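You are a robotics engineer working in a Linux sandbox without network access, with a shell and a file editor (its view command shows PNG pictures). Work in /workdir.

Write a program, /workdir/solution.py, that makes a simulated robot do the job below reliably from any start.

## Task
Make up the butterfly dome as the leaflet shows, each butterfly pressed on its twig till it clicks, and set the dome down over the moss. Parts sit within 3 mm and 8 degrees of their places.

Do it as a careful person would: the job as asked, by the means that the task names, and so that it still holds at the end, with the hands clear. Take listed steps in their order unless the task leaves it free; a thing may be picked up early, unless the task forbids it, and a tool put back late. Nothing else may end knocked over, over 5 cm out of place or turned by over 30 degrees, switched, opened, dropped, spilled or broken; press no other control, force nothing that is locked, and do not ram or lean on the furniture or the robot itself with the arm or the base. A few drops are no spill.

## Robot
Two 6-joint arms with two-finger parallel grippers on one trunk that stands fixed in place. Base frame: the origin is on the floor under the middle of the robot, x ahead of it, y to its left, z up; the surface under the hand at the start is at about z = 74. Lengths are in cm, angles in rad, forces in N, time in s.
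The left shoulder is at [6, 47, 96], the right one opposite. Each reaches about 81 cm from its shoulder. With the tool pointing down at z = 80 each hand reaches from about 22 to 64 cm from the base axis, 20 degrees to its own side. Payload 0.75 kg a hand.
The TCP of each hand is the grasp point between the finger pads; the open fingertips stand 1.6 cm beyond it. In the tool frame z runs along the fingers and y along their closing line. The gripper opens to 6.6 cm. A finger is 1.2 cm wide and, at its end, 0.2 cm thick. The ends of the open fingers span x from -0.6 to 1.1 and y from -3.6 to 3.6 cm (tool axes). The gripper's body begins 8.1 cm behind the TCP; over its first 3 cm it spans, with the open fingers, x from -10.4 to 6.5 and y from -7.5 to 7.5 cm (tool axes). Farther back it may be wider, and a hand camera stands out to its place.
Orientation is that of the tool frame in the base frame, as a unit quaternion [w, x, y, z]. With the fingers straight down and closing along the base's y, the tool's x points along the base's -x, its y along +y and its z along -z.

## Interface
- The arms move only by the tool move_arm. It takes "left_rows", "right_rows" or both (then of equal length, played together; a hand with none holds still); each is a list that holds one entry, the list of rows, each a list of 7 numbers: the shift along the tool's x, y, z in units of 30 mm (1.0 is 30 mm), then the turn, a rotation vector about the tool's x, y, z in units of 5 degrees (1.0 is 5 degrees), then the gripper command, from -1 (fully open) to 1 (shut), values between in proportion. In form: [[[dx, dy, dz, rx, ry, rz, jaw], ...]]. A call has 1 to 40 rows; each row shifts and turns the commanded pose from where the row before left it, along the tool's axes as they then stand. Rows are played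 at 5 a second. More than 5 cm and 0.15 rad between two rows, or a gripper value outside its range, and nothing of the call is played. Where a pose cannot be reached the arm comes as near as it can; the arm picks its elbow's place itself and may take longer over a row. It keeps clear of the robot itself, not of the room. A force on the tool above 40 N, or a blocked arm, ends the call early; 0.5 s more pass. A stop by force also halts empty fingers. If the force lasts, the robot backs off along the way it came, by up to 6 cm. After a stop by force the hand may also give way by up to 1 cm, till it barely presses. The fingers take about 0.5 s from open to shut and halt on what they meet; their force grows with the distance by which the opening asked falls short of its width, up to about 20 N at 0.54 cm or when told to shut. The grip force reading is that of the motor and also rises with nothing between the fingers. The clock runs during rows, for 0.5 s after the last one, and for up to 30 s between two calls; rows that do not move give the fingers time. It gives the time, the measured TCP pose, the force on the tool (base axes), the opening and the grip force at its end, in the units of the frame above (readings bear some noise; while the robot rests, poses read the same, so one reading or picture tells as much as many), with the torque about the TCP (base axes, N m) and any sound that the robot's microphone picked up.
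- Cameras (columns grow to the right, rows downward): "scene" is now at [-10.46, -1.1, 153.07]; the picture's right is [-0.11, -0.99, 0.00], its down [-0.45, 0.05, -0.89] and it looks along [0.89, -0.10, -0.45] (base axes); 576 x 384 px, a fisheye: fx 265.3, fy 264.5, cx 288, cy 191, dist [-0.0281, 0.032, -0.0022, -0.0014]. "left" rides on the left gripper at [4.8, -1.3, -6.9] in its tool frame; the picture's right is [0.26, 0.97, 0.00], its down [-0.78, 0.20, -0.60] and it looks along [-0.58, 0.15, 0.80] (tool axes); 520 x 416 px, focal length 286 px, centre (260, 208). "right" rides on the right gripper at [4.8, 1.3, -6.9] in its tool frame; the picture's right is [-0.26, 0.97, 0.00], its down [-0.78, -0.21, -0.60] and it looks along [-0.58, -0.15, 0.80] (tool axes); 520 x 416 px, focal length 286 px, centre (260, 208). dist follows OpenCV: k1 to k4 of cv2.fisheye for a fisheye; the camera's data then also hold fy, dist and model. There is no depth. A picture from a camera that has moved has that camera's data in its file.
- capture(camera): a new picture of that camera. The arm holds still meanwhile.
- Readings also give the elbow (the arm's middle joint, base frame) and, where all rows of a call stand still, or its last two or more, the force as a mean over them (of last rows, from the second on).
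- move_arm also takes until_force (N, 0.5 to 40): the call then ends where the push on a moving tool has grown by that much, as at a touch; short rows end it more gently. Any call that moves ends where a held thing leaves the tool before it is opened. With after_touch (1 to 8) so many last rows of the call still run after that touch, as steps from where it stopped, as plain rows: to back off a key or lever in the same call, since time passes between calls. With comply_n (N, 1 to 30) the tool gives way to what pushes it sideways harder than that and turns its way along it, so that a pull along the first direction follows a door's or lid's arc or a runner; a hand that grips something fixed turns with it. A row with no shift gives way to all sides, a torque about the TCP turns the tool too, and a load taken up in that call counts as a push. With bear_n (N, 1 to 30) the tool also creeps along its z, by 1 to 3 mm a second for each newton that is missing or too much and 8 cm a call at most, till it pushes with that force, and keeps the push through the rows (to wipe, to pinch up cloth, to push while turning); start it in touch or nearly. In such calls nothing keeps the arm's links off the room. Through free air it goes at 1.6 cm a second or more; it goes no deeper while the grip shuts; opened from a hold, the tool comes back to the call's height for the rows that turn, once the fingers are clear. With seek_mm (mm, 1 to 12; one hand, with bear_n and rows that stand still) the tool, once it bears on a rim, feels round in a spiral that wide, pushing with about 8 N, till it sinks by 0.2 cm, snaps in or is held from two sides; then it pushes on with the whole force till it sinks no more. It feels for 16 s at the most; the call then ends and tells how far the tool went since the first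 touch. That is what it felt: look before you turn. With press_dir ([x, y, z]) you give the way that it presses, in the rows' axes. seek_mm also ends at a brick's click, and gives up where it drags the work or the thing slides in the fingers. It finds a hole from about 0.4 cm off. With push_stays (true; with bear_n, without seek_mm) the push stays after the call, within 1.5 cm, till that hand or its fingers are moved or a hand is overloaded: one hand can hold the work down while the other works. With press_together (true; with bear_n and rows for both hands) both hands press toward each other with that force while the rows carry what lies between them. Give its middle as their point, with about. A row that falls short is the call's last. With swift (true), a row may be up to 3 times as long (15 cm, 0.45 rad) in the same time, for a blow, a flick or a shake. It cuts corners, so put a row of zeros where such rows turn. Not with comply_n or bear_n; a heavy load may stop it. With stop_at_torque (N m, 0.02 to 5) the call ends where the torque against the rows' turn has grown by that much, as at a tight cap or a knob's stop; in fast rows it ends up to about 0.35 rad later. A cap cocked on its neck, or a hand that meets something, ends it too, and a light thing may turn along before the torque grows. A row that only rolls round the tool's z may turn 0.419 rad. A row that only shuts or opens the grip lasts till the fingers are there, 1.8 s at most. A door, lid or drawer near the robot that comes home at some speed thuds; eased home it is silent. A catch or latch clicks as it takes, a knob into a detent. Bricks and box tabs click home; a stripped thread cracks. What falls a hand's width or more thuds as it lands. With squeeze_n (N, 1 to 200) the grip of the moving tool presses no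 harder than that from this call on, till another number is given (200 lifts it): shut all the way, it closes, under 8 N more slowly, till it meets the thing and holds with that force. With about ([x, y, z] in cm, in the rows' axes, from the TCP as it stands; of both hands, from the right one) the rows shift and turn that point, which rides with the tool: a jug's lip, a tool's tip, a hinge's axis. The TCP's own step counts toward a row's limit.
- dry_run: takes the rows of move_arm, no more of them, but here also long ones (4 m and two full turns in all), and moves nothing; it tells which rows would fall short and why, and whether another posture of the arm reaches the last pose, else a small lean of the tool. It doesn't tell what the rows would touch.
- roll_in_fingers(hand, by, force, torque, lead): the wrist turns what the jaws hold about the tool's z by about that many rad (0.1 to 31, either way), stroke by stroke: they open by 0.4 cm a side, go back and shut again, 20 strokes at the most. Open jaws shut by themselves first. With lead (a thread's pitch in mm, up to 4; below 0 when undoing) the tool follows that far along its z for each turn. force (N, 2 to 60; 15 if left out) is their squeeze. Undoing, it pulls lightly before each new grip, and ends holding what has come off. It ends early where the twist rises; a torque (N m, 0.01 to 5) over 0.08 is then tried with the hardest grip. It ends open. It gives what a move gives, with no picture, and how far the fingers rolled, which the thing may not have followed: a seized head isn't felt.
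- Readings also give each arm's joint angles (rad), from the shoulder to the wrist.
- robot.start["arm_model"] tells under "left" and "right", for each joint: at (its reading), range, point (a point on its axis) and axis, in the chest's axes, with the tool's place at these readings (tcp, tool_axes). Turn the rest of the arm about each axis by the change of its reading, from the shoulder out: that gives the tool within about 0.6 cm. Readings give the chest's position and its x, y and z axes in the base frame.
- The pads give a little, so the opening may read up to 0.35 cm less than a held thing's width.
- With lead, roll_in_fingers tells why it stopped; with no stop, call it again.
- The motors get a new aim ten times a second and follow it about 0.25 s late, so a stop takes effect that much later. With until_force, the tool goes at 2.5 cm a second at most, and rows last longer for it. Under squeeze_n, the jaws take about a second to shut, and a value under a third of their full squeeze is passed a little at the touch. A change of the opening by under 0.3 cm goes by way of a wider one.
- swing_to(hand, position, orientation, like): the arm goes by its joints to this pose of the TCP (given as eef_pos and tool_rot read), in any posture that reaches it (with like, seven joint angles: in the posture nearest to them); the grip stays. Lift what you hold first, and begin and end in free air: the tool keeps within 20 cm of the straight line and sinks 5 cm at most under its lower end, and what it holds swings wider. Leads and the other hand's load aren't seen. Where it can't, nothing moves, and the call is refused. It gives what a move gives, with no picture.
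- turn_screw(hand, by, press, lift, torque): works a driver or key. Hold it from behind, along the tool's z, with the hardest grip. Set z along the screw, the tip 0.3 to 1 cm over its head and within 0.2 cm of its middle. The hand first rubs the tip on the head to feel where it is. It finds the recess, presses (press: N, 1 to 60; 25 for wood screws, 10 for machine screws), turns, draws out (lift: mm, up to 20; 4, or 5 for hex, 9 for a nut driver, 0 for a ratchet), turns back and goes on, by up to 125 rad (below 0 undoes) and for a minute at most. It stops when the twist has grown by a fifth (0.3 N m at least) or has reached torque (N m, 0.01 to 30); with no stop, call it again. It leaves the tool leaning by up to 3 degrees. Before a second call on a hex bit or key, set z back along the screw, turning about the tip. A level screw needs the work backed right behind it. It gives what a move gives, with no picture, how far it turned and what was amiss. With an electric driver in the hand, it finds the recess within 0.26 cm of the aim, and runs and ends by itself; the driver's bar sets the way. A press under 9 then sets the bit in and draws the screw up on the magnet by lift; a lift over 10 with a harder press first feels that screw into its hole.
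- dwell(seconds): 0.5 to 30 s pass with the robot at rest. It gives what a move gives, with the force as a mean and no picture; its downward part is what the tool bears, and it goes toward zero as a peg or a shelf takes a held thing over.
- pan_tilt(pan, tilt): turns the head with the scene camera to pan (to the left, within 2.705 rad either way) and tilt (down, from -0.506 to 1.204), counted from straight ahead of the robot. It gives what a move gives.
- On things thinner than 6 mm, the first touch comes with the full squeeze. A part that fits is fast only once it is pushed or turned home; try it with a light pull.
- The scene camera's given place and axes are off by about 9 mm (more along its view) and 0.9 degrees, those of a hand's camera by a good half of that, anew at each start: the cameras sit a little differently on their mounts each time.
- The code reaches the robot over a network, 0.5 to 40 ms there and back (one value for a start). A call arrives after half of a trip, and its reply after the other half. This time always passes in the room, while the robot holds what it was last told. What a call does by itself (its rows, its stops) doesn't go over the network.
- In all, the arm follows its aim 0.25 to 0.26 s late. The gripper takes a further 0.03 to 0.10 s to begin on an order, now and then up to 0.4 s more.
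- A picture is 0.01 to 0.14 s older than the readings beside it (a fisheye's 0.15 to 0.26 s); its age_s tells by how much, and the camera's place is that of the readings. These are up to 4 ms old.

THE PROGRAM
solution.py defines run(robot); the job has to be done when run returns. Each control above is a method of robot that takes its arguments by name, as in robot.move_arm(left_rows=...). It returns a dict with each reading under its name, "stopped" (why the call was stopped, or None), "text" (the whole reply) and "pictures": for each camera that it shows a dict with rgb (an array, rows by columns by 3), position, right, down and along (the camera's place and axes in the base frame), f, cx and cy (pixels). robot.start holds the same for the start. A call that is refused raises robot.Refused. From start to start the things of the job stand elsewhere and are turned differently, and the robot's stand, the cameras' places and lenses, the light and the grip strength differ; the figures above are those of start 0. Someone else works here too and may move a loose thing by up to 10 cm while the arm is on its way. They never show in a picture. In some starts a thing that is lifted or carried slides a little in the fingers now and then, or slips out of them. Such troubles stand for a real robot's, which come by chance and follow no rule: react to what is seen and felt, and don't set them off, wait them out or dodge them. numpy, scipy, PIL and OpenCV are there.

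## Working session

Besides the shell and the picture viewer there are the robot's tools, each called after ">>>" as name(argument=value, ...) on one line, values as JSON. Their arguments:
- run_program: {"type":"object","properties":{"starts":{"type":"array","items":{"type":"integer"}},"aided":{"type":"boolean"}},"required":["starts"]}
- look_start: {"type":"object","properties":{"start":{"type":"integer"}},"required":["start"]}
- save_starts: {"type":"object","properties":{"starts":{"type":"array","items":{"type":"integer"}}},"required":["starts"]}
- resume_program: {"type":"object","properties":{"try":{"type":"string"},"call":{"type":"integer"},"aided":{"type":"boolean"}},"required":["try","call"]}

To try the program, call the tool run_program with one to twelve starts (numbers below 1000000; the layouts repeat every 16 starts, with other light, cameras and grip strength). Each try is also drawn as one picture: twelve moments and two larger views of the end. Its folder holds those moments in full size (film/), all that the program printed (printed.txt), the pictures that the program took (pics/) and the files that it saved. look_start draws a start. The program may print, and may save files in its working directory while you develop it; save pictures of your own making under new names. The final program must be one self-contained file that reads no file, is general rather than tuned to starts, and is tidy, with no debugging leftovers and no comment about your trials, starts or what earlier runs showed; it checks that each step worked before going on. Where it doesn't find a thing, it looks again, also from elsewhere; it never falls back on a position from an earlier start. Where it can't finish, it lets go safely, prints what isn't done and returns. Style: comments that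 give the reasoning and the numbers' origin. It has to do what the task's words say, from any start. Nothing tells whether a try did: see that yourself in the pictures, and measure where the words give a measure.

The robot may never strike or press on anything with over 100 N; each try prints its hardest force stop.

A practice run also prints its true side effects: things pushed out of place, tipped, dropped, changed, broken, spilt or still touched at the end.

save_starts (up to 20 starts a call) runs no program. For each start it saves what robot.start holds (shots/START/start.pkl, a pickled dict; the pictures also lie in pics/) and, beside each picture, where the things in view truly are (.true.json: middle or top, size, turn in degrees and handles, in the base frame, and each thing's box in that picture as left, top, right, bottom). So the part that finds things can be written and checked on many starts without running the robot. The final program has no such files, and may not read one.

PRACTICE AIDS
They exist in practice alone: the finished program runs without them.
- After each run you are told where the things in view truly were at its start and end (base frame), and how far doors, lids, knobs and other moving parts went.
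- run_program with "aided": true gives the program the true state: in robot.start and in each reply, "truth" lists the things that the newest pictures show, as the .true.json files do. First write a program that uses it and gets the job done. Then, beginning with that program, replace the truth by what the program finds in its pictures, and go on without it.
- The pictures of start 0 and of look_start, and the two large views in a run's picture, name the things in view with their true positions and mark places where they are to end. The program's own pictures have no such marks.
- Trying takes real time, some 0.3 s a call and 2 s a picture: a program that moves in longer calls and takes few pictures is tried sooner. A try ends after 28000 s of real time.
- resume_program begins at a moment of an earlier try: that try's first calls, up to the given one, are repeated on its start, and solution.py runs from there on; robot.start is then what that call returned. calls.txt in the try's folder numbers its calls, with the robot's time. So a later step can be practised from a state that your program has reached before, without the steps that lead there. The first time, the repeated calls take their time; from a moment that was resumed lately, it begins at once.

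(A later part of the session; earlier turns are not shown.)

```bash
cd /workdir && cat src/c_vision.py src/d_arm.py
```

```text
# ---------------------------------------------------------------- pictures

# Pictures are balanced so that the board has this colour; the hues below hold after that.
BOARD_RGB = np.array([0.62, 0.68, 0.74])
# Per colour: the middle and half width of its hue (degrees), its saturation and its brightness.
COLOURS = {
    "red": (1, 11, (0.42, 2), (0.08, 9)),
    "orange": (22, 8, (0.52, 2), (0.26, 9)),
    "yellow": (51, 9, (0.48, 2), (0.2, 9)),
    "blue": (220, 16, (0.40, 2), (0.1, 9)),
    "pink": (331, 19, (0.20, 2), (0.2, 9)),
    "purple": (268, 26, (0.27, 2), (0.08, 9)),
    "moss": (88, 22, (0.33, 2), (0.05, 9)),
    "brass": (39, 12, (0.47, 2), (0.08, 9)),
    "dull brass": (42, 22, (0.20, 2), (0.05, 0.52)),
    "bark": (27, 17, (0.30, 2), (0.04, 0.46)),
    "cream": (35, 180, (-1, 0.24), (0.24, 9)),
    "black": (0, 999, (-1, 0.36), (-1, 0.30)),
}


class View:
    """A picture with its camera's pose (x right, y down, z along)."""

    def __init__(self, picture, pose, blockers=()):
        self.rgb = np.asarray(picture["rgb"], np.float32)
        self.pose = pose
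        self.doubt = 0.2 ** 2 * np.eye(3)  # the covariance of its place, as a calibrated arm gives it
        self.blockers = list(blockers)  # (pose, solids) of the fingers that were in front of it
        self.focal = np.array([picture["f"], picture.get("fy", picture["f"])])
        self.centre = np.array([picture["cx"], picture["cy"]]) - 0.5
        self.dist = picture.get("dist")
        self.size = np.array(self.rgb.shape[1::-1])
        self.balance(255 * BOARD_RGB)

    def balance(self, board_rgb):
        self.image = cv2.GaussianBlur(self.rgb * (BOARD_RGB / board_rgb).astype(np.float32), (0, 0), 0.7)
        self.masks = {}

    def mask(self, colour):
        """How well each pixel has this colour, from 0 to 1."""
        if colour == "hole":
            return 1 - self.mask("moss")
        if colour == "band":
            return np.maximum(self.mask("brass"), self.mask("dull brass"))
        if colour not in self.masks:
            middle, half, saturations, values = COLOURS[colour]
            hue, saturation, value = cv2.split(cv2.cvtColor(self.image, cv2.COLOR_RGB2HSV))
            saturation *= value / (value + 0.01)  # in the dark, grain alone looks like colour
            margins = [(half - np.abs(wrap(hue - middle, 360))) / 4,
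                       (saturation - saturations[0]) / 0.1, (saturations[1] - saturation) / 0.1,
                       (value - values[0]) / 0.04, (values[1] - value) / 0.1]
            if colour == "cream":  # pale like the board, but not bluish
                margins.append((self.image[..., 0] / (self.image[..., 2] + 1e-3) - 0.93) / 0.06)
            self.masks[colour] = np.clip(np.minimum.reduce(margins) + 0.5, 0, 1).astype(np.float32)
        return self.masks[colour]

    def project(self, points):
        local = apply(inverse(self.pose), points)
        flat = local[..., :2] / np.maximum(local[..., 2:], 0.5)
        if self.dist is not None:
            radius = np.maximum(length(flat), 1e-9)[..., None]
            flat = flat / radius * self._fisheye(np.arctan(radius))
        return flat * self.focal + self.centre

    def _fisheye(self, angle):
        return angle * np.polyval([*self.dist[::-1], 1], angle ** 2)

    def ray(self, pixels):
        flat = (np.asarray(pixels, float) - self.centre) / self.focal
        if self.dist is not None:
            radius, angles = np.maximum(length(flat), 1e-9)[..., None], np.linspace(0, 1.45, 300)
            flat = flat / radius * np.tan(np.interp(radius, self._fisheye(angles), angles))
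        return unit(np.concatenate([flat, np.ones_like(flat[..., :1])], -1)) @ self.pose[:3, :3].T

    def at_height(self, pixels, z):
        ray = self.ray(pixels)
        return self.pose[:3, 3] + ray * (z - self.pose[2, 3]) / np.minimum(ray[..., 2:], -1e-3)

    def frames(self, pixels, margin=3):
        return np.all((pixels >= margin) & (pixels <= self.size - 1 - margin), axis=-1)

    def sees(self, points, blockers=()):
        """Which of the points are in the picture, and behind neither the fingers nor the blockers."""
        seen = self.frames(self.project(points))
        for pose, solids in self.blockers + list(blockers):
            back = inverse(pose)
            eye, local = apply(back, self.pose[:3, 3]), apply(back, points)
            for solid in solids:
                seen &= ~solid.hides(eye, local)
        return seen

    def patches(self, colour):
        """Where a colour is: without thin fringes, and with gaps like a butterfly's body bridged."""
        mask = cv2.morphologyEx((self.mask(colour) > 0.5).astype(np.uint8), cv2.MORPH_OPEN, np.ones((3, 3), np.uint8))
        return cv2.morphologyEx(mask, cv2.MORPH_CLOSE, np.ones((7, 7), np.uint8))

    def blobs(self, colour):
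        """(middle, area) of each patch of a colour."""
        _, _, stats, middles = cv2.connectedComponentsWithStats(self.patches(colour))
        return list(zip(middles[1:], stats[1:, cv2.CC_STAT_AREA]))


def sample(image, pixels):
    pixels = np.asarray(pixels, np.float32)
    if pixels.ndim == 2:
        batches = [sample(image, pixels[None, k:k + 30000])[0] for k in range(0, len(pixels), 30000)]  # OpenCV's limit
        return np.concatenate(batches) if batches else np.zeros((0,) + image.shape[2:])
    return cv2.remap(image, pixels[..., 0], pixels[..., 1], cv2.INTER_LINEAR, borderMode=cv2.BORDER_REPLICATE)


def outline(view, solids, pose, blockers=()):
    """The visible outline of a thing: points in its own frame, outward normals in the picture, colours."""
    rims = []
    for solid in solids:
        pixels = view.project(apply(pose, solid.corners))
        ring = cv2.convexHull(pixels.astype(np.float32), returnPoints=False)[:, 0]
        ring = np.append(ring, ring[0])
        sides = np.diff(pixels[ring], axis=0)
        normals = unit(sides[:, ::-1] * [1, -1])
        run = np.append(0, np.cumsum(length(sides)))
        steps = np.arange(1, run[-1], np.clip(run[-1] / 250, 2, 3.5))
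        side = np.searchsorted(run, steps) - 1
        share = ((steps - run[side]) / np.diff(run)[side])[:, None]
        points = solid.corners[ring[side]] * (1 - share) + solid.corners[ring[side + 1]] * share
        breadth = 2 * cv2.contourArea(pixels[ring].astype(np.float32)) / (run[-1] + 1e-9)
        shown = view.frames(view.project(apply(pose, points))) & (breadth > 2.2)  # a thinner piece is only a blur
        rims.append((points[shown], normals[side[shown]], normals, np.sum(normals * pixels[ring[:-1]], axis=1)))
    points, normals = (np.concatenate([rim[k] for rim in rims]) for k in (0, 1))
    owner = np.repeat(np.arange(len(solids)), [len(rim[0]) for rim in rims])
    colours = np.array([solid.colour for solid in solids])[owner]
    pixels, keep = view.project(apply(pose, points)), view.sees(apply(pose, points), blockers)
    eye = apply(inverse(pose), view.pose[:3, 3])
    for index, (solid, (_, _, sides, offsets)) in enumerate(zip(solids, rims)):
        # Over another solid of the thing there is an edge only in front of it and in another colour.
        over = (owner != index) & (np.max(pixels @ sides.T - offsets, axis=1) < 1)
        keep[over] &= (colours[over] != solid.colour) & ~solid.hides(eye, points[over])
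    return points[keep], normals[keep], colours[keep]


def find_edges(view, pixels, normals, colours, reach):
    """Along each normal, where its colour ends: the offset in pixels and how clear the edge is (0 to 1)."""
    offsets = np.arange(-reach - 4, reach + 4.1, 0.5)
    lines = pixels[:, None] + offsets[:, None] * normals[:, None]
    inside = np.zeros(lines.shape[:2])
    for colour in set(colours):
        inside[colours == colour] = sample(view.mask(colour), lines[colours == colour])
    # The colour tells which edge it is (1 to 3 pixels to either side); the gradient, where exactly.
    mean = cv2.blur(inside, (5, 1))
    drop = np.clip(mean[:, 3:-11] - mean[:, 11:-3], 0, 1)
    profile = sample(view.image, lines)
    slope = length(profile[:, 8:-6] - profile[:, 6:-8])
    # Grey on grey has no colour to tell by; there a step in brightness counts, for less.
    grey = np.isin(colours, ("cream", "black"))
    drop[grey] = np.maximum(drop, np.minimum(4 * slope / (length(profile[:, 7:-7]) + 0.15), 0.4))[grey]
    offsets = offsets[7:-7]
    merit = drop * np.sqrt(slope) / (1 + (offsets / (reach + 1)) ** 2)
    peak = (slope[:, 1:-1] >= slope[:, :-2]) & (slope[:, 1:-1] >= slope[:, 2:])
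    best = np.argmax(merit[:, 1:-1] * peak, axis=1) + 1
    row = np.arange(len(best))
    before, top, after = slope[row, best - 1], slope[row, best], slope[row, best + 1]
    fraction = np.clip((after - before) / np.maximum(2 * (2 * top - before - after), 1e-9), -0.5, 0.5)
    clear = np.clip(drop[row, best] / 0.35 - 0.6, 0, 1) * peak[row, best - 1]
    return offsets[best] + 0.5 * fraction, clear


class Fit:
    """The pose at which a thing's outline lies on the edges in some views.

    `spread` is how far the guess may be off: turns about, then shifts along, the axes of `frame`
    (by default the base's axes at the thing's origin). `reaches` are the search widths in pixels,
    one for each round. Views never quite agree, so each of several may see the thing shifted by its own
    drift. `shares` tells for each view how much of the outline found its edge; `evidence` is the number
    of outline points that did, less those that didn't.
    """

    def __init__(self, views, solids, guess, spread, blockers=(), frame=None, reaches=(12, 8, 5, 3, 2, 2)):
        frame = make_pose(guess[:3, 3]) if frame is None else frame
        # An outline tells its distance only as well as the thing's size is known, to some 1.5 %.
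        depths = [0.015 * (guess[:3, 3] - view.pose[:3, 3]) for view in views]
        prior = inverse(block_diag(np.diag(np.square(spread)), *(
            view.doubt + np.outer(depth, depth) if views[1:] else 1e-9 * np.eye(3)
            for view, depth in zip(views, depths))))
        state, self.pose = np.zeros(len(prior)), guess
        self.drifts = state[6:].reshape(-1, 3)
        for reach in reaches:
            found = [self._edges(view, solids, blockers, reach, frame @ make_pose(state[3:6]), drift)
                     for view, drift in zip(views, self.drifts)]
            slopes, drift_slopes, gaps, clear = zip(*found)
            slopes = np.hstack([np.vstack(slopes), block_diag(*drift_slopes)])
            owners = np.repeat(np.arange(len(views)), [len(some) for some in gaps])
            gaps, clear = np.concatenate(gaps), np.concatenate(clear)
            step, noise = np.zeros(len(state)), 0.5 + 0.4 * reach  # neighbouring edges err alike, so trust them little
            for width in (2 * reach, reach, 0.5 * reach, 0.3 * reach):
                weight = clear / (1 + ((gaps - slopes @ step) / (width + 0.4)) ** 2) ** 2 / noise ** 2
                self.information = slopes.T @ (slopes * weight[:, None])
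                step = np.linalg.solve(self.information + prior, slopes.T @ (weight * gaps) - prior @ state)
            state += step
            self.pose = frame @ make_pose(state[3:6], rot(state[:3])) @ inverse(frame) @ guess
        self.drift_doubts = [inverse((self.information + prior)[k:k + 3, k:k + 3]) for k in range(6, len(state), 3)]
        self.hits = np.bincount(owners, (clear > 0.3) & (np.abs(gaps - slopes @ step) < 1.3), len(views))
        self.counts = np.bincount(owners, minlength=len(views))
        self.shares = self.hits / np.maximum(self.counts, 12)
        self.share = self.hits.sum() / max(self.counts.sum(), 12)
        self.evidence = np.sum(2 * self.hits - self.counts)

    def _edges(self, view, solids, blockers, reach, frame, drift):
        """Per outline point: how it moves along its normal with the pose and the drift, its gap, its weight."""
        points, normals, colours = outline(view, solids, shifted(self.pose, drift), blockers)
        if not len(points):
            return np.zeros((0, 6)), np.zeros((0, 3)), np.zeros(0), np.zeros(0)
        points = apply(self.pose, points)
        pixels = view.project(points + drift)
        slope = np.stack([np.sum((view.project(points + drift + 1e-3 * axis) - pixels) * normals, axis=1) / 1e-3
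                          for axis in np.eye(3)], axis=1)
        slopes = np.hstack([np.cross(points - frame[:3, 3], slope) @ frame[:3, :3], slope @ frame[:3, :3]])
        return (slopes, slope, *find_edges(view, pixels, normals, colours, reach))


# ---------------------------------------------------------------- the arms

# From the robot's arm model: the upper arm runs 30 up and 6 ahead, the TCP is 20 beyond the wrist.
UPPER_ARM, CRANK, FOREARM, HAND = np.hypot(30, 6), np.arctan2(6, 30), 30.0, 20.0
# Joint ranges, with room for the readings' errors; only the shoulder's is used in full, for it limits the reach.
# The wrist works bent, up or down, clear of its singularity.
LOWEST = np.array([-2.0, -1.2, 0.5, -2.6, 0.17, -2.9])
HIGHEST = np.array([2.0, 1.22, 2.8, 2.6, 2.08, 2.9])
# A joint ends behind its command by its sag, plus its friction against the way it went (both as
# measured in free moves; the shoulder's hold with the hand 54 out, and grow with that lever).
SAG = np.array([0, -0.019, -0.007, 0, 0, 0])
FRICTION = np.array([0.0022, 0.012, 0.007, 0.004, 0.0035, 0.004])
# A finger's sections, from its tip on: tool z, from x, to x, and its two faces' y beyond half the opening.
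FINGER = np.array([(1.6, -0.13, 0.87, 0, 0.16), (-3.0, -1.62, 1.88, 0.39, 2.03),
                   (-4.4, -2.1, 3.1, 0.5, 2.6), (-7.5, -2.6, 3.1, 0.7, 3.2)])
PAD = np.array([0.35, 0, 0.7])  # the middle of the pads, in the tool's frame
OPEN = 6.6


def finger_solids(opening, grown=0.0):
    return [Solid("black", [(x, side * (opening / 2 + y), z + grown) for z, x0, x1, y0, y1 in FINGER[k:k + 2]
                            for x in (x0 - grown, x1 + grown) for y in (y0 - grown, y1 + grown)])
            for k in range(3) for side in (1, -1)]


def hand_balls(opening, camera):
    """Balls (x, y, z, radius) that hold the hand; those of its body have 0.5 to spare."""
    balls = [(*(camera + [0.65, 0, -0.95]), 2.1), (-9, 0, -11.5, 3.6), (-5, 0, -12, 3.4)]
    balls += [(0, y, -10.2, 3.1) for y in (-5.4, -2.7, 0, 2.7, 5.4)] + [(0, 0, z, 4.2) for z in (-13, -17, -21)]
    for z in (1.38, 0.8, 0.1, -0.7, -1.7, -2.9, -4.4, -5.9, -7.4):
        x0, x1, y0, y1 = (np.interp(-z, -FINGER[:, 0], column) for column in FINGER.T[1:])
        radius = max((y1 - y0) / 2, 0.22)
        balls += [(x, side * (opening + y0 + y1) / 2, z, radius)
                  for x in (x0 + 0.8 * radius, x1 - 0.8 * radius) for side in (1, -1)]
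    return np.array(balls)


def camera_pose(picture):
    axes = np.array([picture["right"], picture["down"], picture["along"]]).T
    return make_pose(picture["position"], Rotation.from_matrix(axes).as_matrix())


class Arm:
    """One arm. Its `joints` and `pose` are the true ones, as far as its calibration knows them."""

    def __init__(self, call, start, side):
        self.call, self.side, self.sign = call, side, 1 if side == "left" else -1
        self.given_shoulder = np.array([6.0, 47 * self.sign, 96])
        # Out of the other's way, 35 over the table, with its own half of the board in view.
        self.parked = np.array([-0.4 * self.sign, -0.15, 1.55, 0, 1.8, 0])
        self.read(start)
        self.given_mount = inverse(self.reading) @ camera_pose(start["pictures"][side])
        self.errors = np.zeros(15)
        self.aim, self.jaw, self.on_track = self.reading, OPEN, False
        self.wish, self.sense, self.trim = self.motors, np.zeros(6), np.zeros(6)
        self.board_rgb = 255 * BOARD_RGB
        self.load, self.grip, self.width = None, None, 0  # the thing held, its pose in the tool's frame, its width

    def read(self, reply):
        turn = Rotation.from_quat(np.roll(reply[self.side + "_tool_rot"], -1)).as_matrix()
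        self.reading = make_pose(reply[self.side + "_eef_pos"], turn)
        self.bent_up = reply[self.side + "_joint angles"][5] < 0
        self.opening = reply[self.side + "_grip_width"]

    @property
    def motors(self):
        return joints_for(self.reading, self.given_shoulder, self.bent_up)  # finer than the angles as read

    @property
    def shoulder(self):
        return self.given_shoulder + self.errors[12:15]

    @property
    def mount(self):
        return make_pose(self.given_mount[:3, 3] + self.errors[9:12], self.given_mount[:3, :3] @ rot(self.errors[6:9]))

    @property
    def joints(self):
        return self.motors + self.errors[:6]

    @property
    def pose(self):
        return self.pose_at(self.joints)

    @property
    def holds(self):
        return self.load is not None and self.opening > 0.25

    def pose_at(self, joints):
        return links(joints, self.shoulder)[1]

    def solve(self, poses, bent_up=None):
        return joints_for(poses, self.shoulder, bent_up)

    def balls(self, joints, opening=None):
        """Middles and radii of balls that hold the arm: as it is, load and all, or empty and opened so far."""
        elbow, tool = links(joints, self.shoulder)
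        hand = hand_balls(max(self.opening, self.jaw) if opening is None else opening, self.given_mount[:3, 3])
        if opening is None and self.load:
            hand = np.vstack([hand, load_balls(self.load.kind, self.grip)])
        wrist = apply(tool, [0, 0, -HAND])
        forearm = np.stack([elbow + share * (wrist - elbow) for share in np.arange(0, 1, 0.17)], axis=-2)
        return np.concatenate([forearm, apply(tool, hand[:, :3])], axis=-2), np.r_[[4.5] * 6, hand[:, 3]]

    def play(self, aims, **options):
        """Command these poses, a row each. The robot rounds rows, so they are rounded here and summed alike."""
        for first in range(0, len(aims), 40):
            rows = []
            for aim in aims[first:first + 40]:
                joints = joints_for(aim, self.given_shoulder)
                joints[1] = min(joints[1], HIGHEST[1])
                step = inverse(self.aim) @ links(joints, self.given_shoulder)[1]
                shift, turn = step[:3, 3], rotvec(step[:3, :3])
                excess = max(1, length(shift) / 4.8, length(turn) / 0.145)  # what a row can't take goes into the next
                shift, turn = (shift / excess).round(2), (turn / excess).round(3)
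                self.aim = self.aim @ make_pose(shift, rot(turn))
                rows.append(np.r_[shift / 3, turn / (5 * DEG), 1 - 2 * self.jaw / OPEN].tolist())
            reply = self.call("move_arm", **{self.side + "_rows": [rows]}, **options)
            # No push here leaves the hand as much as 8 behind its command.
            if reply["stopped"] or "out of reach" in reply["text"] or length(self.aim[:3, 3] - self.reading[:3, 3]) > 8:
                self.lose_track()
                raise Failed(f"the {self.side} arm was stopped: {reply['stopped'] or 'it fell short'}")

    def lose_track(self):
        """After a stop the commanded pose is known only roughly."""
        self.aim, self.wish, self.trim, self.on_track = self.reading, self.joints, np.zeros(6), False

    def regain_track(self):
        """Rows are relative, but a swing is absolute: one to where the hand is makes the command known."""
        turn = np.roll(Rotation.from_matrix(self.aim[:3, :3]).as_quat(), 1)
        self.call("swing_to", hand=self.side, position=self.aim[:3, 3].tolist(), orientation=turn.tolist())
        self.on_track = True

    def follow(self, way, rest=0):
        """Go through these joint angles, each joint commanded ahead by what friction takes from it."""
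        aims = []
        for joints in way:
            self.sense = np.clip(self.sense + 4 * (joints - self.wish) / FRICTION, -1, 1)
            self.wish = joints
            lead = SAG + self.sense * FRICTION
            lead[1] *= length(apply(self.pose_at(joints), [0, 0, -10])[:2] - self.shoulder[:2]) / 54
            aims.append(links(joints - self.errors[:6] + lead + self.trim, self.given_shoulder)[1])
        self.play(aims + aims[-1:] * rest)

    def glide(self, goal, step=0.15):
        """Go straight to a pose, `step` a row, and learn from the miss how to aim the next glide."""
        self.wish, start = self.joints, self.pose
        shift, turn = goal[:3, 3] - start[:3, 3], rotvec(goal[:3, :3] @ start[:3, :3].T)
        shares = np.linspace(0, 1, 3 + int(max(length(shift), 15 * length(turn)) / step))[1:, None]
        way = self.solve(make_pose(start[:3, 3] + shares * shift, rot(shares * turn) @ start[:3, :3]), self.bent_up)
        if slack(way).min() < min(-0.11, slack(self.wish)) or length((self.pose_at(way[-1]) - goal)[:3, 3]) > 0.5:
            raise Unreachable(f"the {self.side} arm doesn't reach that far")
        self.follow(way)
        self.trim = np.clip(self.trim + 0.35 * (self.wish - self.joints), -0.03, 0.03)

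    def take_up(self):
        """If the shoulder last went up, take up its friction, so that it starts down together with the elbow."""
        if self.sense[1] < 0.8:
            self.sense[1], self.wish[1] = 1, self.joints[1]
            self.follow([self.wish], rest=1)

    def nudge(self, shift):
        """Shift the command as it stands. No joint's lead changes, so the hand goes straightest."""
        self.play([shifted(self.aim, share * shift) for share in (1 / 3, 2 / 3, 1)])

    def relax(self):
        """Command the joints to where they are, so that they push no more."""
        self.wish, self.sense = self.joints, np.zeros(6)
        self.follow([self.wish], rest=1)

    def set_jaw(self, opening, **options):
        self.jaw = opening
        self.play([self.aim] * 5, **options)


def links(joints, shoulder):
    """The elbow's place and the tool's pose, for one set of joint angles or a stack of them."""
    waist, lift, elbow, roll, pitch, spin = np.moveaxis(joints, -1, 0)
    upper, fore = about(2, waist) @ about(1, lift + CRANK), about(2, waist) @ about(1, lift + elbow)
    tool = fore @ about(2, roll) @ about(1, pitch) @ about(2, spin)
    bend = shoulder + UPPER_ARM * upper[..., 2]
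    return bend, make_pose(bend + FOREARM * fore[..., 2] + HAND * tool[..., 2], tool)


def joints_for(poses, shoulder, bent_up=None):
    """The joint angles for poses. Out of reach the elbow comes out all but straight, which is out of its range.

    Unless told which way, the wrist bends down, and up only where the forearm would else roll over 2 rad.
    """
    x, y, z = np.moveaxis(apply(poses, [0, 0, -HAND]) - shoulder, -1, 0)
    cosine = (x * x + y * y + z * z - UPPER_ARM ** 2 - FOREARM ** 2) / (2 * UPPER_ARM * FOREARM)
    bend = np.arccos(np.clip(cosine, -1, 0.992))
    slope = np.arctan2(np.hypot(x, y), z) - np.arctan2(FOREARM * np.sin(bend), UPPER_ARM + FOREARM * np.cos(bend))
    waist = np.arctan2(y, x)
    hand = np.swapaxes(about(2, waist) @ about(1, slope + bend), -1, -2) @ poses[..., :3, :3]
    roll, spin = np.arctan2(hand[..., 1, 2], hand[..., 0, 2]), np.arctan2(hand[..., 2, 1], -hand[..., 2, 0])
    up = np.abs(roll) > 2 if bent_up is None else bent_up
    pitch = np.arccos(np.clip(hand[..., 2, 2], -1, 1)) * (1 - 2 * up)
    return np.stack([waist, slope - CRANK, bend + CRANK, wrap(roll + np.pi * up), pitch, wrap(spin + np.pi * up)], -1)


def slack(joints):
    """How far the joints are from the nearest end of a range (negative: beyond it)."""
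    joints = np.where(np.arange(6) == 4, np.abs(joints), joints)
    return np.min(np.minimum(joints - LOWEST, HIGHEST - joints), axis=-1)


def tool_turn(heading, tilt):
    """Fingers down, then tilted ahead toward the heading; they close level, with the camera beneath them."""
    return about(2, heading) @ about(1, np.pi - np.asarray(tilt))


def load_balls(kind, grip):
    """Balls that hold a carried thing, in the tool's frame."""
    balls = []
    for shape in kind.blocks:
        radius = length(shape[3:5]) + shape[6]
        size = min(radius, 1.0)
        turns = np.linspace(0, 2 * np.pi, 1 + int(4 * (radius - size)), endpoint=False)
        for z in shape[2] + np.linspace(-1, 1, 1 + int(shape[5])) * max(shape[5] - 0.7 * size, 0):
            balls += [(*apply(grip, [(radius - size) * np.cos(a), (radius - size) * np.sin(a), z]), size) for a in turns]
    return np.array(balls)
```

```bash
cd /workdir && cat src/e_space.py src/f_look.py
```

```text
# ---------------------------------------------------------------- getting about

class Space:
    """What is known to be where, and how the arms get about in it."""

    def __init__(self, robot):
        self.robot = robot
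        self.arms = [Arm(self.call, robot.start, side) for side in ("left", "right")]
        self.base = None
        self.things = []
        self.heard = ""

    def call(self, control, **arguments):
        """Use a control. An arm at rest creeps, so both are read from every reply."""
        try:
            reply = getattr(self.robot, control)(**arguments)
        except self.robot.Refused as refusal:
            for arm in self.arms:
                arm.lose_track()
            raise Failed(f"the robot refused {control}: {refusal}") from None
        self.heard += " ".join(line for line in reply["text"].splitlines() if line.startswith("heard"))
        if control != "capture":
            for arm in self.arms:
                arm.read(reply)
        return reply

    def other(self, arm):
        return self.arms[arm is self.arms[0]]

    def nearest_arms(self, place):
        return sorted(self.arms, key=lambda arm: length(place - arm.shoulder))

    def standing(self, without=()):
        return [thing for thing in self.things if thing not in [*without, *(arm.load for arm in self.arms)]]

    def obstacles(self, without=(), caution=True):
        """(pose, blocks) of all that is in the way; with caution, also of where something may be."""
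        found = [(thing.pose, thing.kind.blocks) for thing in self.standing(without)]
        if self.base:
            found.append((self.base.pose, BASE.blocks + HOLDERS + [CLEATS]))
        if caution:
            # The robot's own platform, which it won't let a hand near, and the shelves over the table.
            found.append((np.eye(4), [block(1, 0, 86, (16, 90)), block(1, 130, 200, (30, 90), (95, 0))]))
            if not any(thing.kind is DOME for thing in self.things):  # it is 17.6 over the table, somewhere
                found.append((np.eye(4), [block(300, 0, TABLE_Z + 17.6)]))
            if self.base:
                found.append((self.base.pose, SURROUNDINGS))
        return found

    def gaps(self, middles, radii, obstacles, arm=None):
        """For each set of balls, how far it is from the obstacles and from an arm, up to 4."""
        gaps = np.full(len(middles), 4.0)
        if not len(middles):
            return gaps
        low, high = middles.min(0), middles.max(0)
        for pose, shapes in obstacles:
            back = inverse(pose)
            for shape in shapes:  # only the balls that come near it at all are worked out
                near = block_gap(shape, apply(back, (low + high) / 2)) < length(high - low) / 2 + radii + 4
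                if near.any():
                    gap = block_gap(shape, apply(back, middles[:, near])) - radii[near]
                    gaps = np.minimum(gaps, gap.min(axis=1))
        for middle, radius in zip(*arm.balls(arm.joints)) if arm else ():
            gaps = np.minimum(gaps, np.min(length(middles - middle) - radii, axis=1) - radius)
        return gaps

    def point_gaps(self, points, obstacles):
        return self.gaps(points[:, None], np.zeros(1), obstacles)

    def clearance(self, arm, joints, opening=None, without=(), alone=False):
        """For each set of joint angles, how far the arm is from all else; alone, not counting the other arm."""
        middles, radii = arm.balls(joints, opening)
        gaps = self.gaps(middles, radii, self.obstacles(without))
        if self.base:  # the thin fingertips may come right down to the ground
            gaps = np.minimum(gaps, self.gaps(middles, radii - (radii < 0.4), [(self.base.pose, GROUND)]))
        # The robot keeps its arms some centimetres apart by itself, and would stop short.
        return gaps if alone else np.minimum(gaps, self.gaps(middles, radii + 3, [], self.other(arm)))

    def route(self, arm, goal):
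        """A way by the joints to the goal, and its want of room.

        As far as needed, the shoulder lifts the hand at both ends, and the elbow folds to draw it in as well.
        """
        best = None
        heights = arm.pose_at(np.array([arm.wish, goal]))[:, 2, 3]
        for rise, *folds in [(0, 0, 0), *itertools.product((0.06, 0.12, 0.2, 0.3, 0.45, 0.65), *[(0, 0.45, 0.8)] * 2)]:
            rises = np.maximum(rise - (heights - heights.min()) / 120, 0)
            first, last = [arm.wish, goal] + rises[:, None] * [(0, -1, fold, 0, 0, 0) for fold in folds]
            stops, way = [arm.wish, first, last, goal], [arm.wish]
            if first[4] * last[4] < 0:  # a straight wrist can't follow other joints' moves, so they wait till it's past
                straight = first + (last - first) * first[4] / (first[4] - last[4])
                stops[2:2] = [straight + np.sign(end[4]) * np.diag(LOWEST)[4] for end in (first, last)]
            for start, end in zip(stops, stops[1:]):
                # At most 0.04 rad a row at the long links (3 cm), and 0.11 rad for all joints together.
                change = np.abs(end - start)
                rows = int(np.ceil(max(length(change[:3] * [1, 1, 0.6]) / 0.04, change.sum() / 0.11)))
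                way += list(np.linspace(start, end, rows + 1)[1:])
            way = np.array(way)
            gaps, places = self.clearance(arm, way), arm.pose_at(way)[:, :3, 3]
            # A moving hand strays by up to 2.5; near the way's ends it can't have more room than they have.
            needed = np.minimum.reduce([np.full(len(way), 2.5)] + [
                gaps[end] - 0.2 + 0.25 * length(places - places[end]) for end in (0, -1)])
            want = np.max(needed - gaps) + 10 * np.any(way[:, 2] > max(HIGHEST[2], *way[[0, -1], 2]))
            if best is None or want < best[1]:
                best = way, want
            if want <= 0:
                break
        return best

    def travel(self, arm, goal):
        way, want = self.route(arm, goal)
        if want > 0 and goal is not arm.parked and not self.other(arm).load and self.park(self.other(arm)):
            way, want = self.route(arm, goal)
        if want > 1.5:
            raise Failed(f"the {arm.side} arm has no free way")
        arm.trim = np.zeros(6)
        arm.follow(way, rest=1)
        if length(arm.pose[:3, 3] - arm.pose_at(goal)[:3, 3]) > 2.5 or np.abs(arm.joints - goal).max() > 0.5:
            arm.lose_track()
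            raise Failed(f"the {arm.side} arm didn't get where it was sent")
        arm.trim = np.clip(0.5 * (goal - arm.joints), -0.03, 0.03) * arm.on_track
        if not arm.on_track and self.clearance(arm, arm.joints[None])[0] > 3:
            arm.regain_track()

    def park(self, arm):
        """Get an arm out of the way. Tells whether it had to move."""
        away = length(arm.wish - arm.parked) > 0.2 or not arm.on_track
        if away:
            self.travel(arm, arm.parked)
        return away


# ---------------------------------------------------------------- looking

SIGHT = unit(np.array([0, -0.25, 1]))  # in a hand's picture, the middle of what its fingers leave free
WIDE = (24, 18, 12, 8, 5, 3, 2, 2)  # search widths for a fit from a poor guess
HOLDER_SOLIDS = [block_solid(shape) for shape in HOLDERS]
# Where the left hand looks to calibrate itself; the right one mirrors it. Each stop is a point in the base's
# frame, the distance, and slope and heading in degrees. The far stops also show the whole board; the near
# ones are like the postures of the work, and safe only once it is known where the parts stand.
FAR_STOPS = [(0, 0, 30, 60, 0), (0, 0, 27, 50, 50), (0, 0, 27, 55, -50), (-16, 3, 32, 75, -20),
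             (-14, 19, 34, 75, 20), (-2, 28, 34, 65, 60), (8, 22, 34, 65, -10), (10, 6, 32, 60, 10)]
NEAR_STOPS = [(0, 0, 17, 35, 0), (0, 0, 18, 50, 25)]


def spread(turn, shift, spin=None):
    return np.array([turn, turn, turn if spin is None else spin, shift, shift, shift])


def pose_gap(poses, pose):
    return np.concatenate([rotvec(poses[..., :3, :3] @ pose[:3, :3].T), poses[..., :3, 3] - pose[:3, 3]], axis=-1)


def weights_of(fit, floor):
    """A matrix that scales a pose's gap to a fit by the fit's certainty, which is never better than the floor."""
    doubt = inverse(fit.information[:6, :6] + 1e-6 * np.eye(6)) + np.diag(floor ** 2)
    return np.linalg.cholesky(inverse(doubt)).T


class Eyes(Space):
    """Finds the base, calibrates the arms on it, and finds and measures the parts."""

    def snap(self, arm):
        picture = self.call("capture", camera=arm.side)["pictures"][arm.side]
        arm.reading = camera_pose(picture) @ inverse(arm.given_mount)
        view = View(picture, np.eye(4))
        view.arm, view.motors, view.opening = arm, arm.motors, arm.opening
        self.orient(view)
        other = self.other(arm)
        view.blockers.append((other.pose, finger_solids(other.opening, 0.08)))
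        return view

    def orient(self, view):
        """Give a hand's view its pose by the present calibration, and balance its colours on the board."""
        arm = view.arm
        tool = arm.pose_at(view.motors + arm.errors[:6])
        view.pose, view.blockers = tool @ arm.mount, [(tool, finger_solids(view.opening, 0.08))]
        spots = apply(self.base.pose, [(x, y, BOARD) for x in range(-14, 13, 2) for y in range(-30, 31, 2)
                                       if np.hypot(x, y) > 11])
        colours = sample(view.rgb, view.project(spots[view.sees(spots)]))
        colours = colours[(colours[:, 2] > 0.85 * colours[:, 0]) & (colours[:, 1] > 70)]  # not wood, not a hand
        if len(colours) > 15:  # the brighter part of it is out of the shadows
            arm.board_rgb = np.median(colours[colours[:, 1] >= np.quantile(colours[:, 1], 0.3)], axis=0)
        view.balance(arm.board_rgb)

    def look(self, arm, target, distance, slope, heading=None, across=None, without=()):
        """Take a picture of a point from as near as can be to this distance and slope (down from level).

        The line of sight is to be turned by `heading` from the arm's own, or to cross the heading `across` squarely.
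        """
        natural = np.arctan2(*(target - arm.shoulder)[1::-1])
        headings, tilts, stretches = (grid.ravel() for grid in np.meshgrid(
            natural + np.radians(np.arange(-90, 91, 10)), np.radians(np.arange(-30, 71, 7)), [1, 1.2, 1.45, 1.8, 2.3]))
        turns = tool_turn(headings, tilts)
        reach = apply(arm.mount, distance * stretches[:, None] * SIGHT)
        joints = arm.solve(make_pose(target - np.einsum("nij,nj->ni", turns, reach), turns))
        stretches, joints = stretches[slack(joints) > 0], joints[slack(joints) > 0]
        eyes = (arm.pose_at(joints) @ arm.mount)[:, :3, 3]
        rays = unit(target - eyes)
        headings = np.arctan2(rays[:, 1], rays[:, 0])
        cost = np.log(stretches) + 1.5 * np.abs(np.arcsin(-rays[:, 2]) - slope) + 0.03 * length(joints - arm.wish)
        if heading is not None:
            cost += np.abs(wrap(headings - natural - heading))
        if across is not None:
            cost += 2 * np.cos(headings - across) ** 2
        sight = target - rays[:, None] * np.arange(1.5, distance - 4, 0.8)[:, None]
        seen = self.gaps(sight, np.zeros(sight.shape[1]), self.obstacles(without, caution=False), self.other(arm))
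        cost += 1.5 * np.clip(0.6 - seen, 0, 1)
        cost[self.clearance(arm, joints, OPEN) < 1.5] = np.inf
        arm.jaw = OPEN
        for best in np.argsort(cost)[:8]:
            if np.isfinite(cost[best]) and self.route(arm, joints[best])[1] <= 0:
                self.travel(arm, joints[best])
                return self.snap(arm)
        raise Unreachable(f"the {arm.side} hand has nowhere to look from")

    def blockers(self, place, without=()):
        """(pose, solids) of what may hide a place."""
        found = [(thing.pose, thing.kind.solids + [GLASS] * (thing.kind is DOME)) for thing in self.things
                 if thing not in without and length(thing.mark - place) < 20]
        return found + [(self.base.pose, [BASE.solids[0], *HOLDER_SOLIDS])] * (self.base not in without)

    def fit(self, views, kind, guess, doubt, without=(), **options):
        blockers = self.blockers(guess[:3, 3], [self.base] if kind is BASE else without)
        return Fit(views, kind.solids, guess, doubt, blockers + [(guess, [GLASS])] * (kind is DOME), **options)

    def find_base(self):
        """Roughly, with the head camera: the patch of moss green that is as large as the moss."""
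        for pan, tilt in ((0, 0.9), (0.4, 0.8), (-0.4, 0.8), (0, 0.6)):
            self.call("pan_tilt", pan=pan, tilt=tilt)
            picture = self.call("capture", camera="scene")["pictures"]["scene"]
            view = View(picture, camera_pose(picture))
            grey = np.median(view.rgb[view.rgb.sum(axis=2) > 200], axis=0)  # walls and board are nearly grey
            view.balance(grey * BOARD_RGB / BOARD_RGB[1])
            fits = []
            for middle, area in view.blobs("moss"):
                place = view.at_height(middle, TABLE_Z - TABLE)
                expected = cv2.contourArea(cv2.convexHull(view.project(BASE.patch + place).astype(np.float32)))
                if 0.5 < area / expected < 1.5 and length(place[:2]) < 80:
                    fits.append(Fit([view], BASE.solids[:1], make_pose(place), np.array([0.01] * 3 + [2, 2, 0.1])))
            best = max(fits, key=lambda fit: fit.share, default=None)
            if best and best.share > 0.5:
                self.base = Thing(BASE, make_pose(best.pose[:3, 3]))
                return
        raise Failed("the mossy base is nowhere to be seen")

    def sight_base(self, view):
        """Note in a view where the base and the hand's own fingertips are, in the camera's frame."""
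        places = [view.at_height(middle, self.base.pose[2, 3]) for middle, area in view.blobs("moss") if area > 1500]
        turns = [about(2, yaw) @ self.base.pose[:3, :3] for yaw in (0, -0.3, 0.3)]
        guesses = [self.base.pose] + [make_pose(place, turn) for place in places for turn in turns
                                      if length(place - self.base.mark) < 10]
        view.sightings = {}
        fit = max((Fit([view], BASE.solids, guess, spread(0.05, 2, 0.2), reaches=(25, 20, 16, 12, 12, 8, 5, 3, 2, 2))
                   for guess in guesses), key=lambda fit: fit.share)
        if fit.share > 0.65 and fit.counts[0] > 200:
            view.sightings["base"] = inverse(view.pose) @ fit.pose, weights_of(fit, spread(0.002, 0.05))
        tool, view.blockers = view.blockers[0][0], []
        fit = Fit([view], finger_solids(view.opening)[:2], tool, spread(0.01, 0.5), frame=tool,
                  blockers=[(tool, finger_solids(view.opening, 0.5)[2:])], reaches=(45, 35, 25, 20, 16, 12, 8, 5, 3, 2, 2))
        if fit.share > 0.8:
            view.sightings["fingers"] = inverse(view.pose) @ fit.pose, weights_of(fit, spread(0.02, 0.1))

    def calibrate(self, views):
        """Find the arms' errors and the base's pose that explain all sightings, and pose the views anew."""
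        # How far off they may be: joints, camera turn, camera place, shoulder (from the task's figures).
        doubts = np.r_[[0.01] * 3, [0.04] * 3, [0.007] * 3, [0.5] * 3, [0.3] * 3]
        start = np.r_[self.arms[0].errors, self.arms[1].errors,
                      self.base.pose[:2, 3], TABLE_Z - TABLE, yaw_of(self.base.pose)]

        def misfits(values):
            self.arms[0].errors, self.arms[1].errors = values[:15], values[15:30]
            base = make_pose(values[30:33], about(2, values[33]))
            rows = [values[:30] / np.tile(doubts, 2), (values[30:] - start[30:]) / [2, 2, 0.05, 0.3]]
            for view in views:
                camera = view.arm.pose_at(view.motors + view.arm.errors[:6]) @ view.arm.mount
                for what, (seen, weights) in view.sightings.items():
                    rows.append(weights @ (pose_gap(camera @ seen, base) if what == "base"
                                           else pose_gap(view.arm.mount @ seen, np.eye(4))))
            return np.concatenate(rows)

        best = least_squares(misfits, start, loss="soft_l1", f_scale=3, x_scale="jac").x
        self.arms[0].errors, self.arms[1].errors = best[:15], best[15:30]
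        self.move_base(make_pose(best[30:33], about(2, best[33])), np.inf)
        for arm, before in zip(self.arms, (start[:6], start[15:21])):
            arm.wish = arm.wish + arm.errors[:6] - before
        for view in views:
            self.orient(view)

    def survey(self, arms, stops, views=()):
        """Calibrate the arms on the base from these stops and the earlier views. Gives all the views."""
        views = list(views)
        for arm in arms:
            self.park(self.other(arm))
            for x, y, distance, slope, heading in stops:
                target = apply(self.base.pose, [x, arm.sign * y, 0])
                with contextlib.suppress(Unreachable):
                    views.append(self.look(arm, target, distance, slope * DEG, arm.sign * heading * DEG))
                    self.sight_base(views[-1])
                    self.calibrate(views)
            if sum("base" in view.sightings for view in views if view.arm is arm) < 2:
                raise Failed(f"the {arm.side} hand can't make out the base")
        return views

    def move_base(self, pose, reach):
        """Give the base a new pose, and with it all that stands within reach of its middle."""
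        change = pose @ inverse(self.base.pose)
        for thing in self.standing() + [self.base]:
            if length(thing.pose[:2, 3] - pose[:2, 3]) < reach:
                thing.pose = change @ thing.pose

    def register(self, views, thing, doubt):
        """Measure the base, which sits loosely, or a twig anew, and set the views right by it."""
        fit = self.fit(views, thing.kind, thing.pose, doubt, [thing])
        seen = fit.shares > 0.5
        if seen.any() and thing is self.base:
            self.move_base(fit.pose, 7)
        elif seen.any():
            thing.pose = fit.pose
        for view, drift, left in itertools.compress(zip(views, fit.drifts, fit.drift_doubts), seen):
            view.pose, view.doubt = shifted(view.pose, -drift), left + 0.03 ** 2 * np.eye(3)
```

```bash
cd /workdir && cat src/g_find.py src/h0_plan.py
```

```text
# ---------------------------------------------------------------- finding the parts

KIT = [DOME, CRYSTAL, TOADSTOOL, TOADSTOOL, LONG_TWIG, LONG_TWIG, SHORT_TWIG, SHORT_TWIG, YELLOW, PINK, BLUE, ORANGE]


def cover(views, kind, poses):
    """For each pose, how well the inside of a part's outline has the part's colours."""
    total = 0
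    for solid in kind.solids:
        points = apply(poses, solid.middle + 0.75 * (solid.corners[::1 + len(solid.corners) // 20] - solid.middle))
        for view in views:
            own, main = (sample(view.mask(colour), view.project(points)) for colour in (solid.colour, kind.colour))
            total += np.maximum(own, 0.7 * main).mean(axis=1)  # a piece may be hidden behind the main one
    return total / len(kind.solids)


def guesses(views, kind, place):
    """For each way a part can rest at about this place, the three most promising headings."""
    # Half hidden, a long part looks shifted along its axis.
    marks = kind.mark + np.outer([0, -0.15, 0.15, -0.3, 0.3], UP) * np.ptp(kind.patch[:, 2])
    for rest in kind.rests:
        turns = about(2, np.arange(0, 360 if lean_of(rest) > 0.1 else max(kind.symmetry, 1), 15) * DEG) @ rest
        poses = np.array([make_pose(place - turns @ mark, turns) for mark in marks])
        covers = cover(views, kind, poses.reshape(-1, 4, 4)).reshape(len(marks), -1)
        best = covers.max(axis=0)
        peaks = np.flatnonzero((best >= np.roll(best, 1)) & (best >= np.roll(best, -1)))
        for peak in peaks[np.argsort(-best[peaks])[:3]]:
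            yield poses[np.argmax(covers[:, peak]), peak]


class Finder(Eyes):
    """Keeps track of the kit's parts, wherever they stand or lie."""

    def missing(self):
        return collections.Counter(KIT) - collections.Counter(thing.kind for thing in self.things)

    def hotspots(self, views, kind):
        """Places that have a kind's colour in most of the views that show them, and their votes.

        They are sought along the line of sight of each patch, where it would be about as large as the part.
        """
        lowest = min((rest @ kind.mark)[2] - (kind.corners @ rest[2]).min() for rest in kind.rests)
        heights = self.base.pose[2, 3] + TABLE + lowest + np.arange(-0.5, 13, 0.25)[:, None]
        size = ConvexHull(kind.patch).area / 4  # the mean area of a convex body's shadow
        places = [np.zeros((0, 3))]
        for view in views:
            for middle, area in view.blobs(kind.colour):
                line = view.at_height(middle, heights)
                share = area * (length(line - view.pose[:3, 3]) / view.focal[0]) ** 2 / size
                places.append(line[(share > 0.15) & (share < 5)])
        places = np.concatenate(places)
        # Not on the leaflet's pictures or in the baskets, and not in a thing that is known.
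        known = [(thing.pose, thing.kind.blocks) for thing in self.standing() + [self.base]]
        places = places[(length(places - self.base.mark) < 55)
                        & (self.point_gaps(places * [1, 1, 0] + TABLE_Z * UP, [(self.base.pose, SURROUNDINGS)]) > -2)
                        & (self.point_gaps(places, known) > 0.25)]
        votes = np.zeros(len(places))
        for view in views:
            votes += view.sees(places) * (1.6 * sample(view.patches(kind.colour), view.project(places)) - 0.6)
        return places[votes > 1.3], votes[votes > 1.3]

    def could_rest(self, kind, pose):
        """Whether a part in this pose neither floats nor is sunk deeper than its peg, to within a fit's error."""
        ground, corners = [(self.base.pose, GROUND + BASE.blocks)], apply(pose, kind.corners)
        return (self.point_gaps(corners[kind.corners[:, 2] >= PEG], ground).min() > -0.5
                and self.point_gaps(corners, ground + self.obstacles(caution=False)).min() < 0.8)

    def recognise(self, views, kinds, place):
        """The part, of one of these kinds, whose outline fits best at this place, if any fits."""
        views = sorted((view for view in views if view.sees(place[None], self.blockers(place))[0]),
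                       key=lambda view: length(view.pose[:3, 3] - place))[:6]
        best, most = None, 0
        for kind in kinds if len(views) > 1 else ():
            for guess in guesses(views, kind, place):
                upright = lean_of(guess) < 0.1
                fit = self.fit(views, kind, guess, spread(0.01 if upright else 0.2, 0.8, 0.3), frame=make_pose(place))
                if (fit.evidence > most and np.sum((fit.shares > 0.5) & (fit.hits > 15)) > 1
                        and (upright or lean_of(fit.pose) > 0.3) and self.could_rest(kind, fit.pose)):
                    best, most = Thing(kind, fit.pose), fit.evidence
        if best and best.kind.colour == "bark" and lean_of(best.pose) > 0.3:
            best.pose = self.right_way_round(views, best)
        return best

    def right_way_round(self, views, twig):
        """A lying twig's ends differ by less than the views do among themselves, so each view weighs them alone."""
        def evidence(pose):
            return sum(self.fit([view], twig.kind, pose, spread(0.03, 0.2), reaches=(5, 3, 2, 2)).evidence
                       for view in views)

        return max((twig.pose @ turn @ make_pose(slide * UP) for turn in (np.eye(4), end_for_end(twig.kind))
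                    for slide in np.linspace(-1.2, 1.2, 7)), key=evidence)

    def search(self, views):
        """Find in these views whatever is missing."""
        for colour in dict.fromkeys(kind.colour for kind in self.missing()):
            kinds = [kind for kind in dict.fromkeys(KIT) if kind.colour == colour]
            places, votes = self.hotspots(views, kinds[-1])
            for _ in range(14):
                if not len(places) or not any(self.missing()[kind] for kind in kinds):
                    break
                near = length(places - places[np.argmax(votes)]) < 2
                thing = self.recognise(views, kinds, np.median(places[near & (votes > 0.75 * votes.max())], axis=0))
                if thing:
                    near |= self.point_gaps(places, [(thing.pose, thing.kind.blocks)]) < 0.8
                    if self.missing()[thing.kind] and all(length(thing.mark - known.mark) > 1 for known in self.things):
                        self.things.append(thing)
                places, votes = places[~near], votes[~near]

    def hunt(self, hints):
        """Look for what is missing: from all sides where it was last, and then all over the table."""
        stops = [(arm, hint, heading) for hint in hints for arm in self.nearest_arms(hint) for heading in (0, 45, -45)]
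        for arm in self.arms:
            stops += [(arm, apply(self.base.pose, [x, arm.sign * y, BOARD]), 30 * (-1) ** (x + y // 16))
                      for x, y in itertools.product((-23, -12, -1, 12), (2, 18, 34))]
        views = []
        for count, (arm, target, heading) in enumerate(stops, 1):
            if not self.missing():
                return
            self.park(self.other(arm))
            with contextlib.suppress(Unreachable):
                views.append(self.look(arm, target, 32, 65 * DEG, heading * DEG))
            if count % 3 == 0:
                self.search(views)


# ---------------------------------------------------------------- choosing grips

SPARE = 1.0  # how much wider than a part the fingers open
BACK = 5.5  # from this far back along the fingers, the hand's camera has the part in full view
HOVER = 2.2  # how high over all that is near its seat a part arrives
# Bare spots of the board, in the base's frame, where a part may be set down to be gripped anew.
SPOTS = [(-13, 0), (-13, 7), (-13, -7), (12, 0), (12, 7), (-6, 20.5), (0, 30), (-13, 29), (7, -21)]
# No grip can turn a part all the way over. Set down halfway, it drops onto its side, and can be taken from there.
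HALFWAY = [about(1, 90 * DEG), about(1, -90 * DEG)]


def backed(poses, distance):
    return poses @ make_pose(np.multiply.outer(distance, -UP))


def raised(poses, height):
    return shifted(poses, height * UP)


def gripping(kind, pose, holds):
    """Where the tool grips a part: so far back along the fingers that their tips stay 0.2 over what it lies on."""
    tools = pose @ holds
    tips = apply(tools, [(x, y, FINGER[0, 0]) for x in FINGER[0, 1:3] for y in (-1.5, 1.5)])
    want = apply(pose, kind.corners)[:, 2].min() + 0.2 - tips[..., 2].min(axis=-1)
    return backed(tools, np.clip(want / np.maximum(-tools[..., 2, 2], 0.3), 0, 0.7))


class Grips:
    """All ways to hold a kind of part; `holds` are the poses of the tool in the part's frame."""

    def __init__(self, kind):
        table = np.array([(*point, width, heading, liking, tilt) for *point, width, headings, liking in kind.grips
                          for heading in headings
                          for tilt in [*range(-60, 44, 5), *range(44, 66, 2), *range(66, 290, 8)]])
        self.points, (self.widths, headings, liking, tilts) = table[:, :3], table[:, 3:].T
        turns = tool_turn(headings * DEG, tilts * DEG)
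        self.holds = make_pose(self.points - turns @ PAD, turns)
        self.central = length(self.points[:, :2]) < 0.3  # only these will do to press a part home
        # Tilted by 30 degrees, the hand's camera sees the part's foot and its seat best.
        self.liking = liking / (1 + np.abs(tilts - 30) / 200)
        alike = np.c_[self.points, tilts, headings % (kind.symmetry or 1)]
        self.groups = np.unique(alike, axis=0, return_inverse=True)[1].ravel()

    def best_alike(self, merits):
        """For each grip, the best merit among those that differ from it only by the part's symmetry."""
        best = np.zeros(self.groups.max() + 1)
        np.maximum.at(best, self.groups, merits)
        return best[self.groups]


class Seat:
    """Where a part belongs: at a pose on the base or on a twig.

    The part has to come straight down from `clear` above it, and fits closely for the last `depth` of that.
    Then the hand is commanded on by up to `push`; each cm of that is some 5 N.
    """

    def __init__(self, name, kind, pose, step=0, holder=None, depth=0, clear=1, push=0.4):
        self.name, self.kind, self.pose, self.step, self.holder = name, kind, pose, step, holder
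        self.depth, self.clear, self.push = depth, max(depth, clear), push
        self.thing, self.clicked, self.pressings = None, False, 0


Move = collections.namedtuple("Move", "merit arm thing hold width seat")


class Planner(Finder):
    """Chooses the arm and the grip for taking a part to a seat."""

    def __init__(self, robot):
        super().__init__(robot)
        self.spoiled = []  # poses of the tool at which a grip came to nothing

    def goal(self, seat):
        holder = (seat.holder.thing if seat.holder else self.base).pose
        return make_pose(holder[:3, 3], swing(UP, holder[:3, 2]) @ self.base.pose[:3, :3]) @ seat.pose

    def merit(self, arm, tools, width, lift, thing):
        """How good these poses of the tool are to take hold at or to let go at; at 0 they won't do."""
        stages = np.stack([tools, backed(tools, 2), backed(tools, BACK), raised(tools, lift / 2), raised(tools, lift)])
        joints = arm.solve(stages, arm.solve(tools)[:, 4] < 0)
        room = np.minimum(slack(joints).min(axis=0), 1.2 - np.ptp(joints[..., 3], axis=0))
        gap = np.where(room > 0, 4.0, -4)
        for stage in joints:
            live = gap > -0.5
            gap[live] = np.minimum(gap[live], self.clearance(arm, stage[live], width + SPARE, [thing], alone=True))
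        roomy = np.tanh(np.maximum(gap, 0) / 0.7) + 0.04 * np.clip(gap + 0.5, 0, 0.5)  # brushing past is a last resort
        for pose in self.spoiled if len(tools) else ():
            roomy *= np.where(length(pose_gap(tools, pose) * spread(2.5, 0.5)) < 1, 0.5, 1)
        # A joint near its end steers less well, and at its very end can't make up for a part that has swung.
        handy = np.interp(room, (0, 0.06, 0.2), (0.2, 0.8, 1))
        return roomy * handy * (1 - 0.07 * np.abs(joints[0, :, 3]))

    def merits(self, arm, thing, grips, pose, lift, wanted=True):
        """The merit of each wanted grip on a part in this pose.

        The fingers must point down and close about level, and not on what lies beneath the rest of the part.
        """
        tools = gripping(thing.kind, pose, grips.holds)
        wanted = (wanted & (np.abs(tools[:, 2, 1]) < 0.4) & (tools[:, 2, 2] < -0.15)
                  & ((grips.points - thing.kind.mark) @ pose[2, :3] > -0.5))
        merits = np.zeros(len(tools))
        for width in set(grips.widths[wanted]):
            these = wanted & (grips.widths == width)
            merits[these] = self.merit(arm, tools[these], width, lift, thing)
        return merits * (1 - 2 * np.abs(tools[:, 2, 1]))

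    def stopovers(self, thing, rests=None):
        """Seats on free spots, for a part resting in one of the given ways or else in a steady one."""
        kind, seats = thing.kind, []
        balls, obstacles = load_balls(kind, np.eye(4)), self.obstacles([thing])
        for spot, rest, yaw in itertools.product(SPOTS, rests or kind.steady, range(0, 360, 20)):
            if lean_of(rest) > 0.1 or yaw < max(kind.symmetry, 1):
                turn = about(2, yaw * DEG) @ rest
                corners = kind.corners @ turn.T
                foot = np.r_[(corners.min(0) + corners.max(0))[:2] / 2, corners[:, 2].min()]
                pose = make_pose([*spot, BOARD] - foot, turn)
                if np.all(self.point_gaps(apply(self.base.pose @ pose, balls[:, :3]), obstacles) > balls[:, 3] + 0.5):
                    seats.append(Seat("stopover", kind, pose))
        return seats

    def plan(self, thing, seat):
        """The best move of a part: to its seat or, where no one grip suits both places, to a stopover."""
        grips = Grips(thing.kind)
        here = np.array([self.merits(arm, thing, grips, thing.pose, 3) for arm in self.arms]) * grips.liking
        there = np.array([grips.best_alike(self.merits(arm, thing, grips, self.goal(seat), seat.clear + HOVER))
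                          for arm in self.arms]) * grips.central

        def best_move(merits, target):
            side, index = np.unravel_index(np.argmax(merits), merits.shape)
            return Move(merits.max(), self.arms[side], thing, grips.holds[index], grips.widths[index], target)

        best = best_move(here * there, seat)
        detour = 0.3  # gripping twice is worth so much less than gripping once
        if best.merit >= 0.8 * detour * here.max() * there.max():
            return best
        wanted = [grips.best_alike(merits) > 0.3 * here.max() for merits in here] | (there > 0.3 * there.max())
        upside_down = lean_of(thing.pose) > 2
        for stopover in self.stopovers(thing, thing.kind.steady + HALFWAY * int(upside_down)):
            stop = np.array([self.merits(arm, thing, grips, self.goal(stopover), 3, some)
                             for arm, some in zip(self.arms, wanted)])
            onward = detour * max(np.max(stop * grips.liking * there), 0.05 * upside_down)
            move = best_move(here * [grips.best_alike(merits) for merits in stop] * onward, stopover)
            best = max(best, move, key=lambda move: move.merit)
        return best
```

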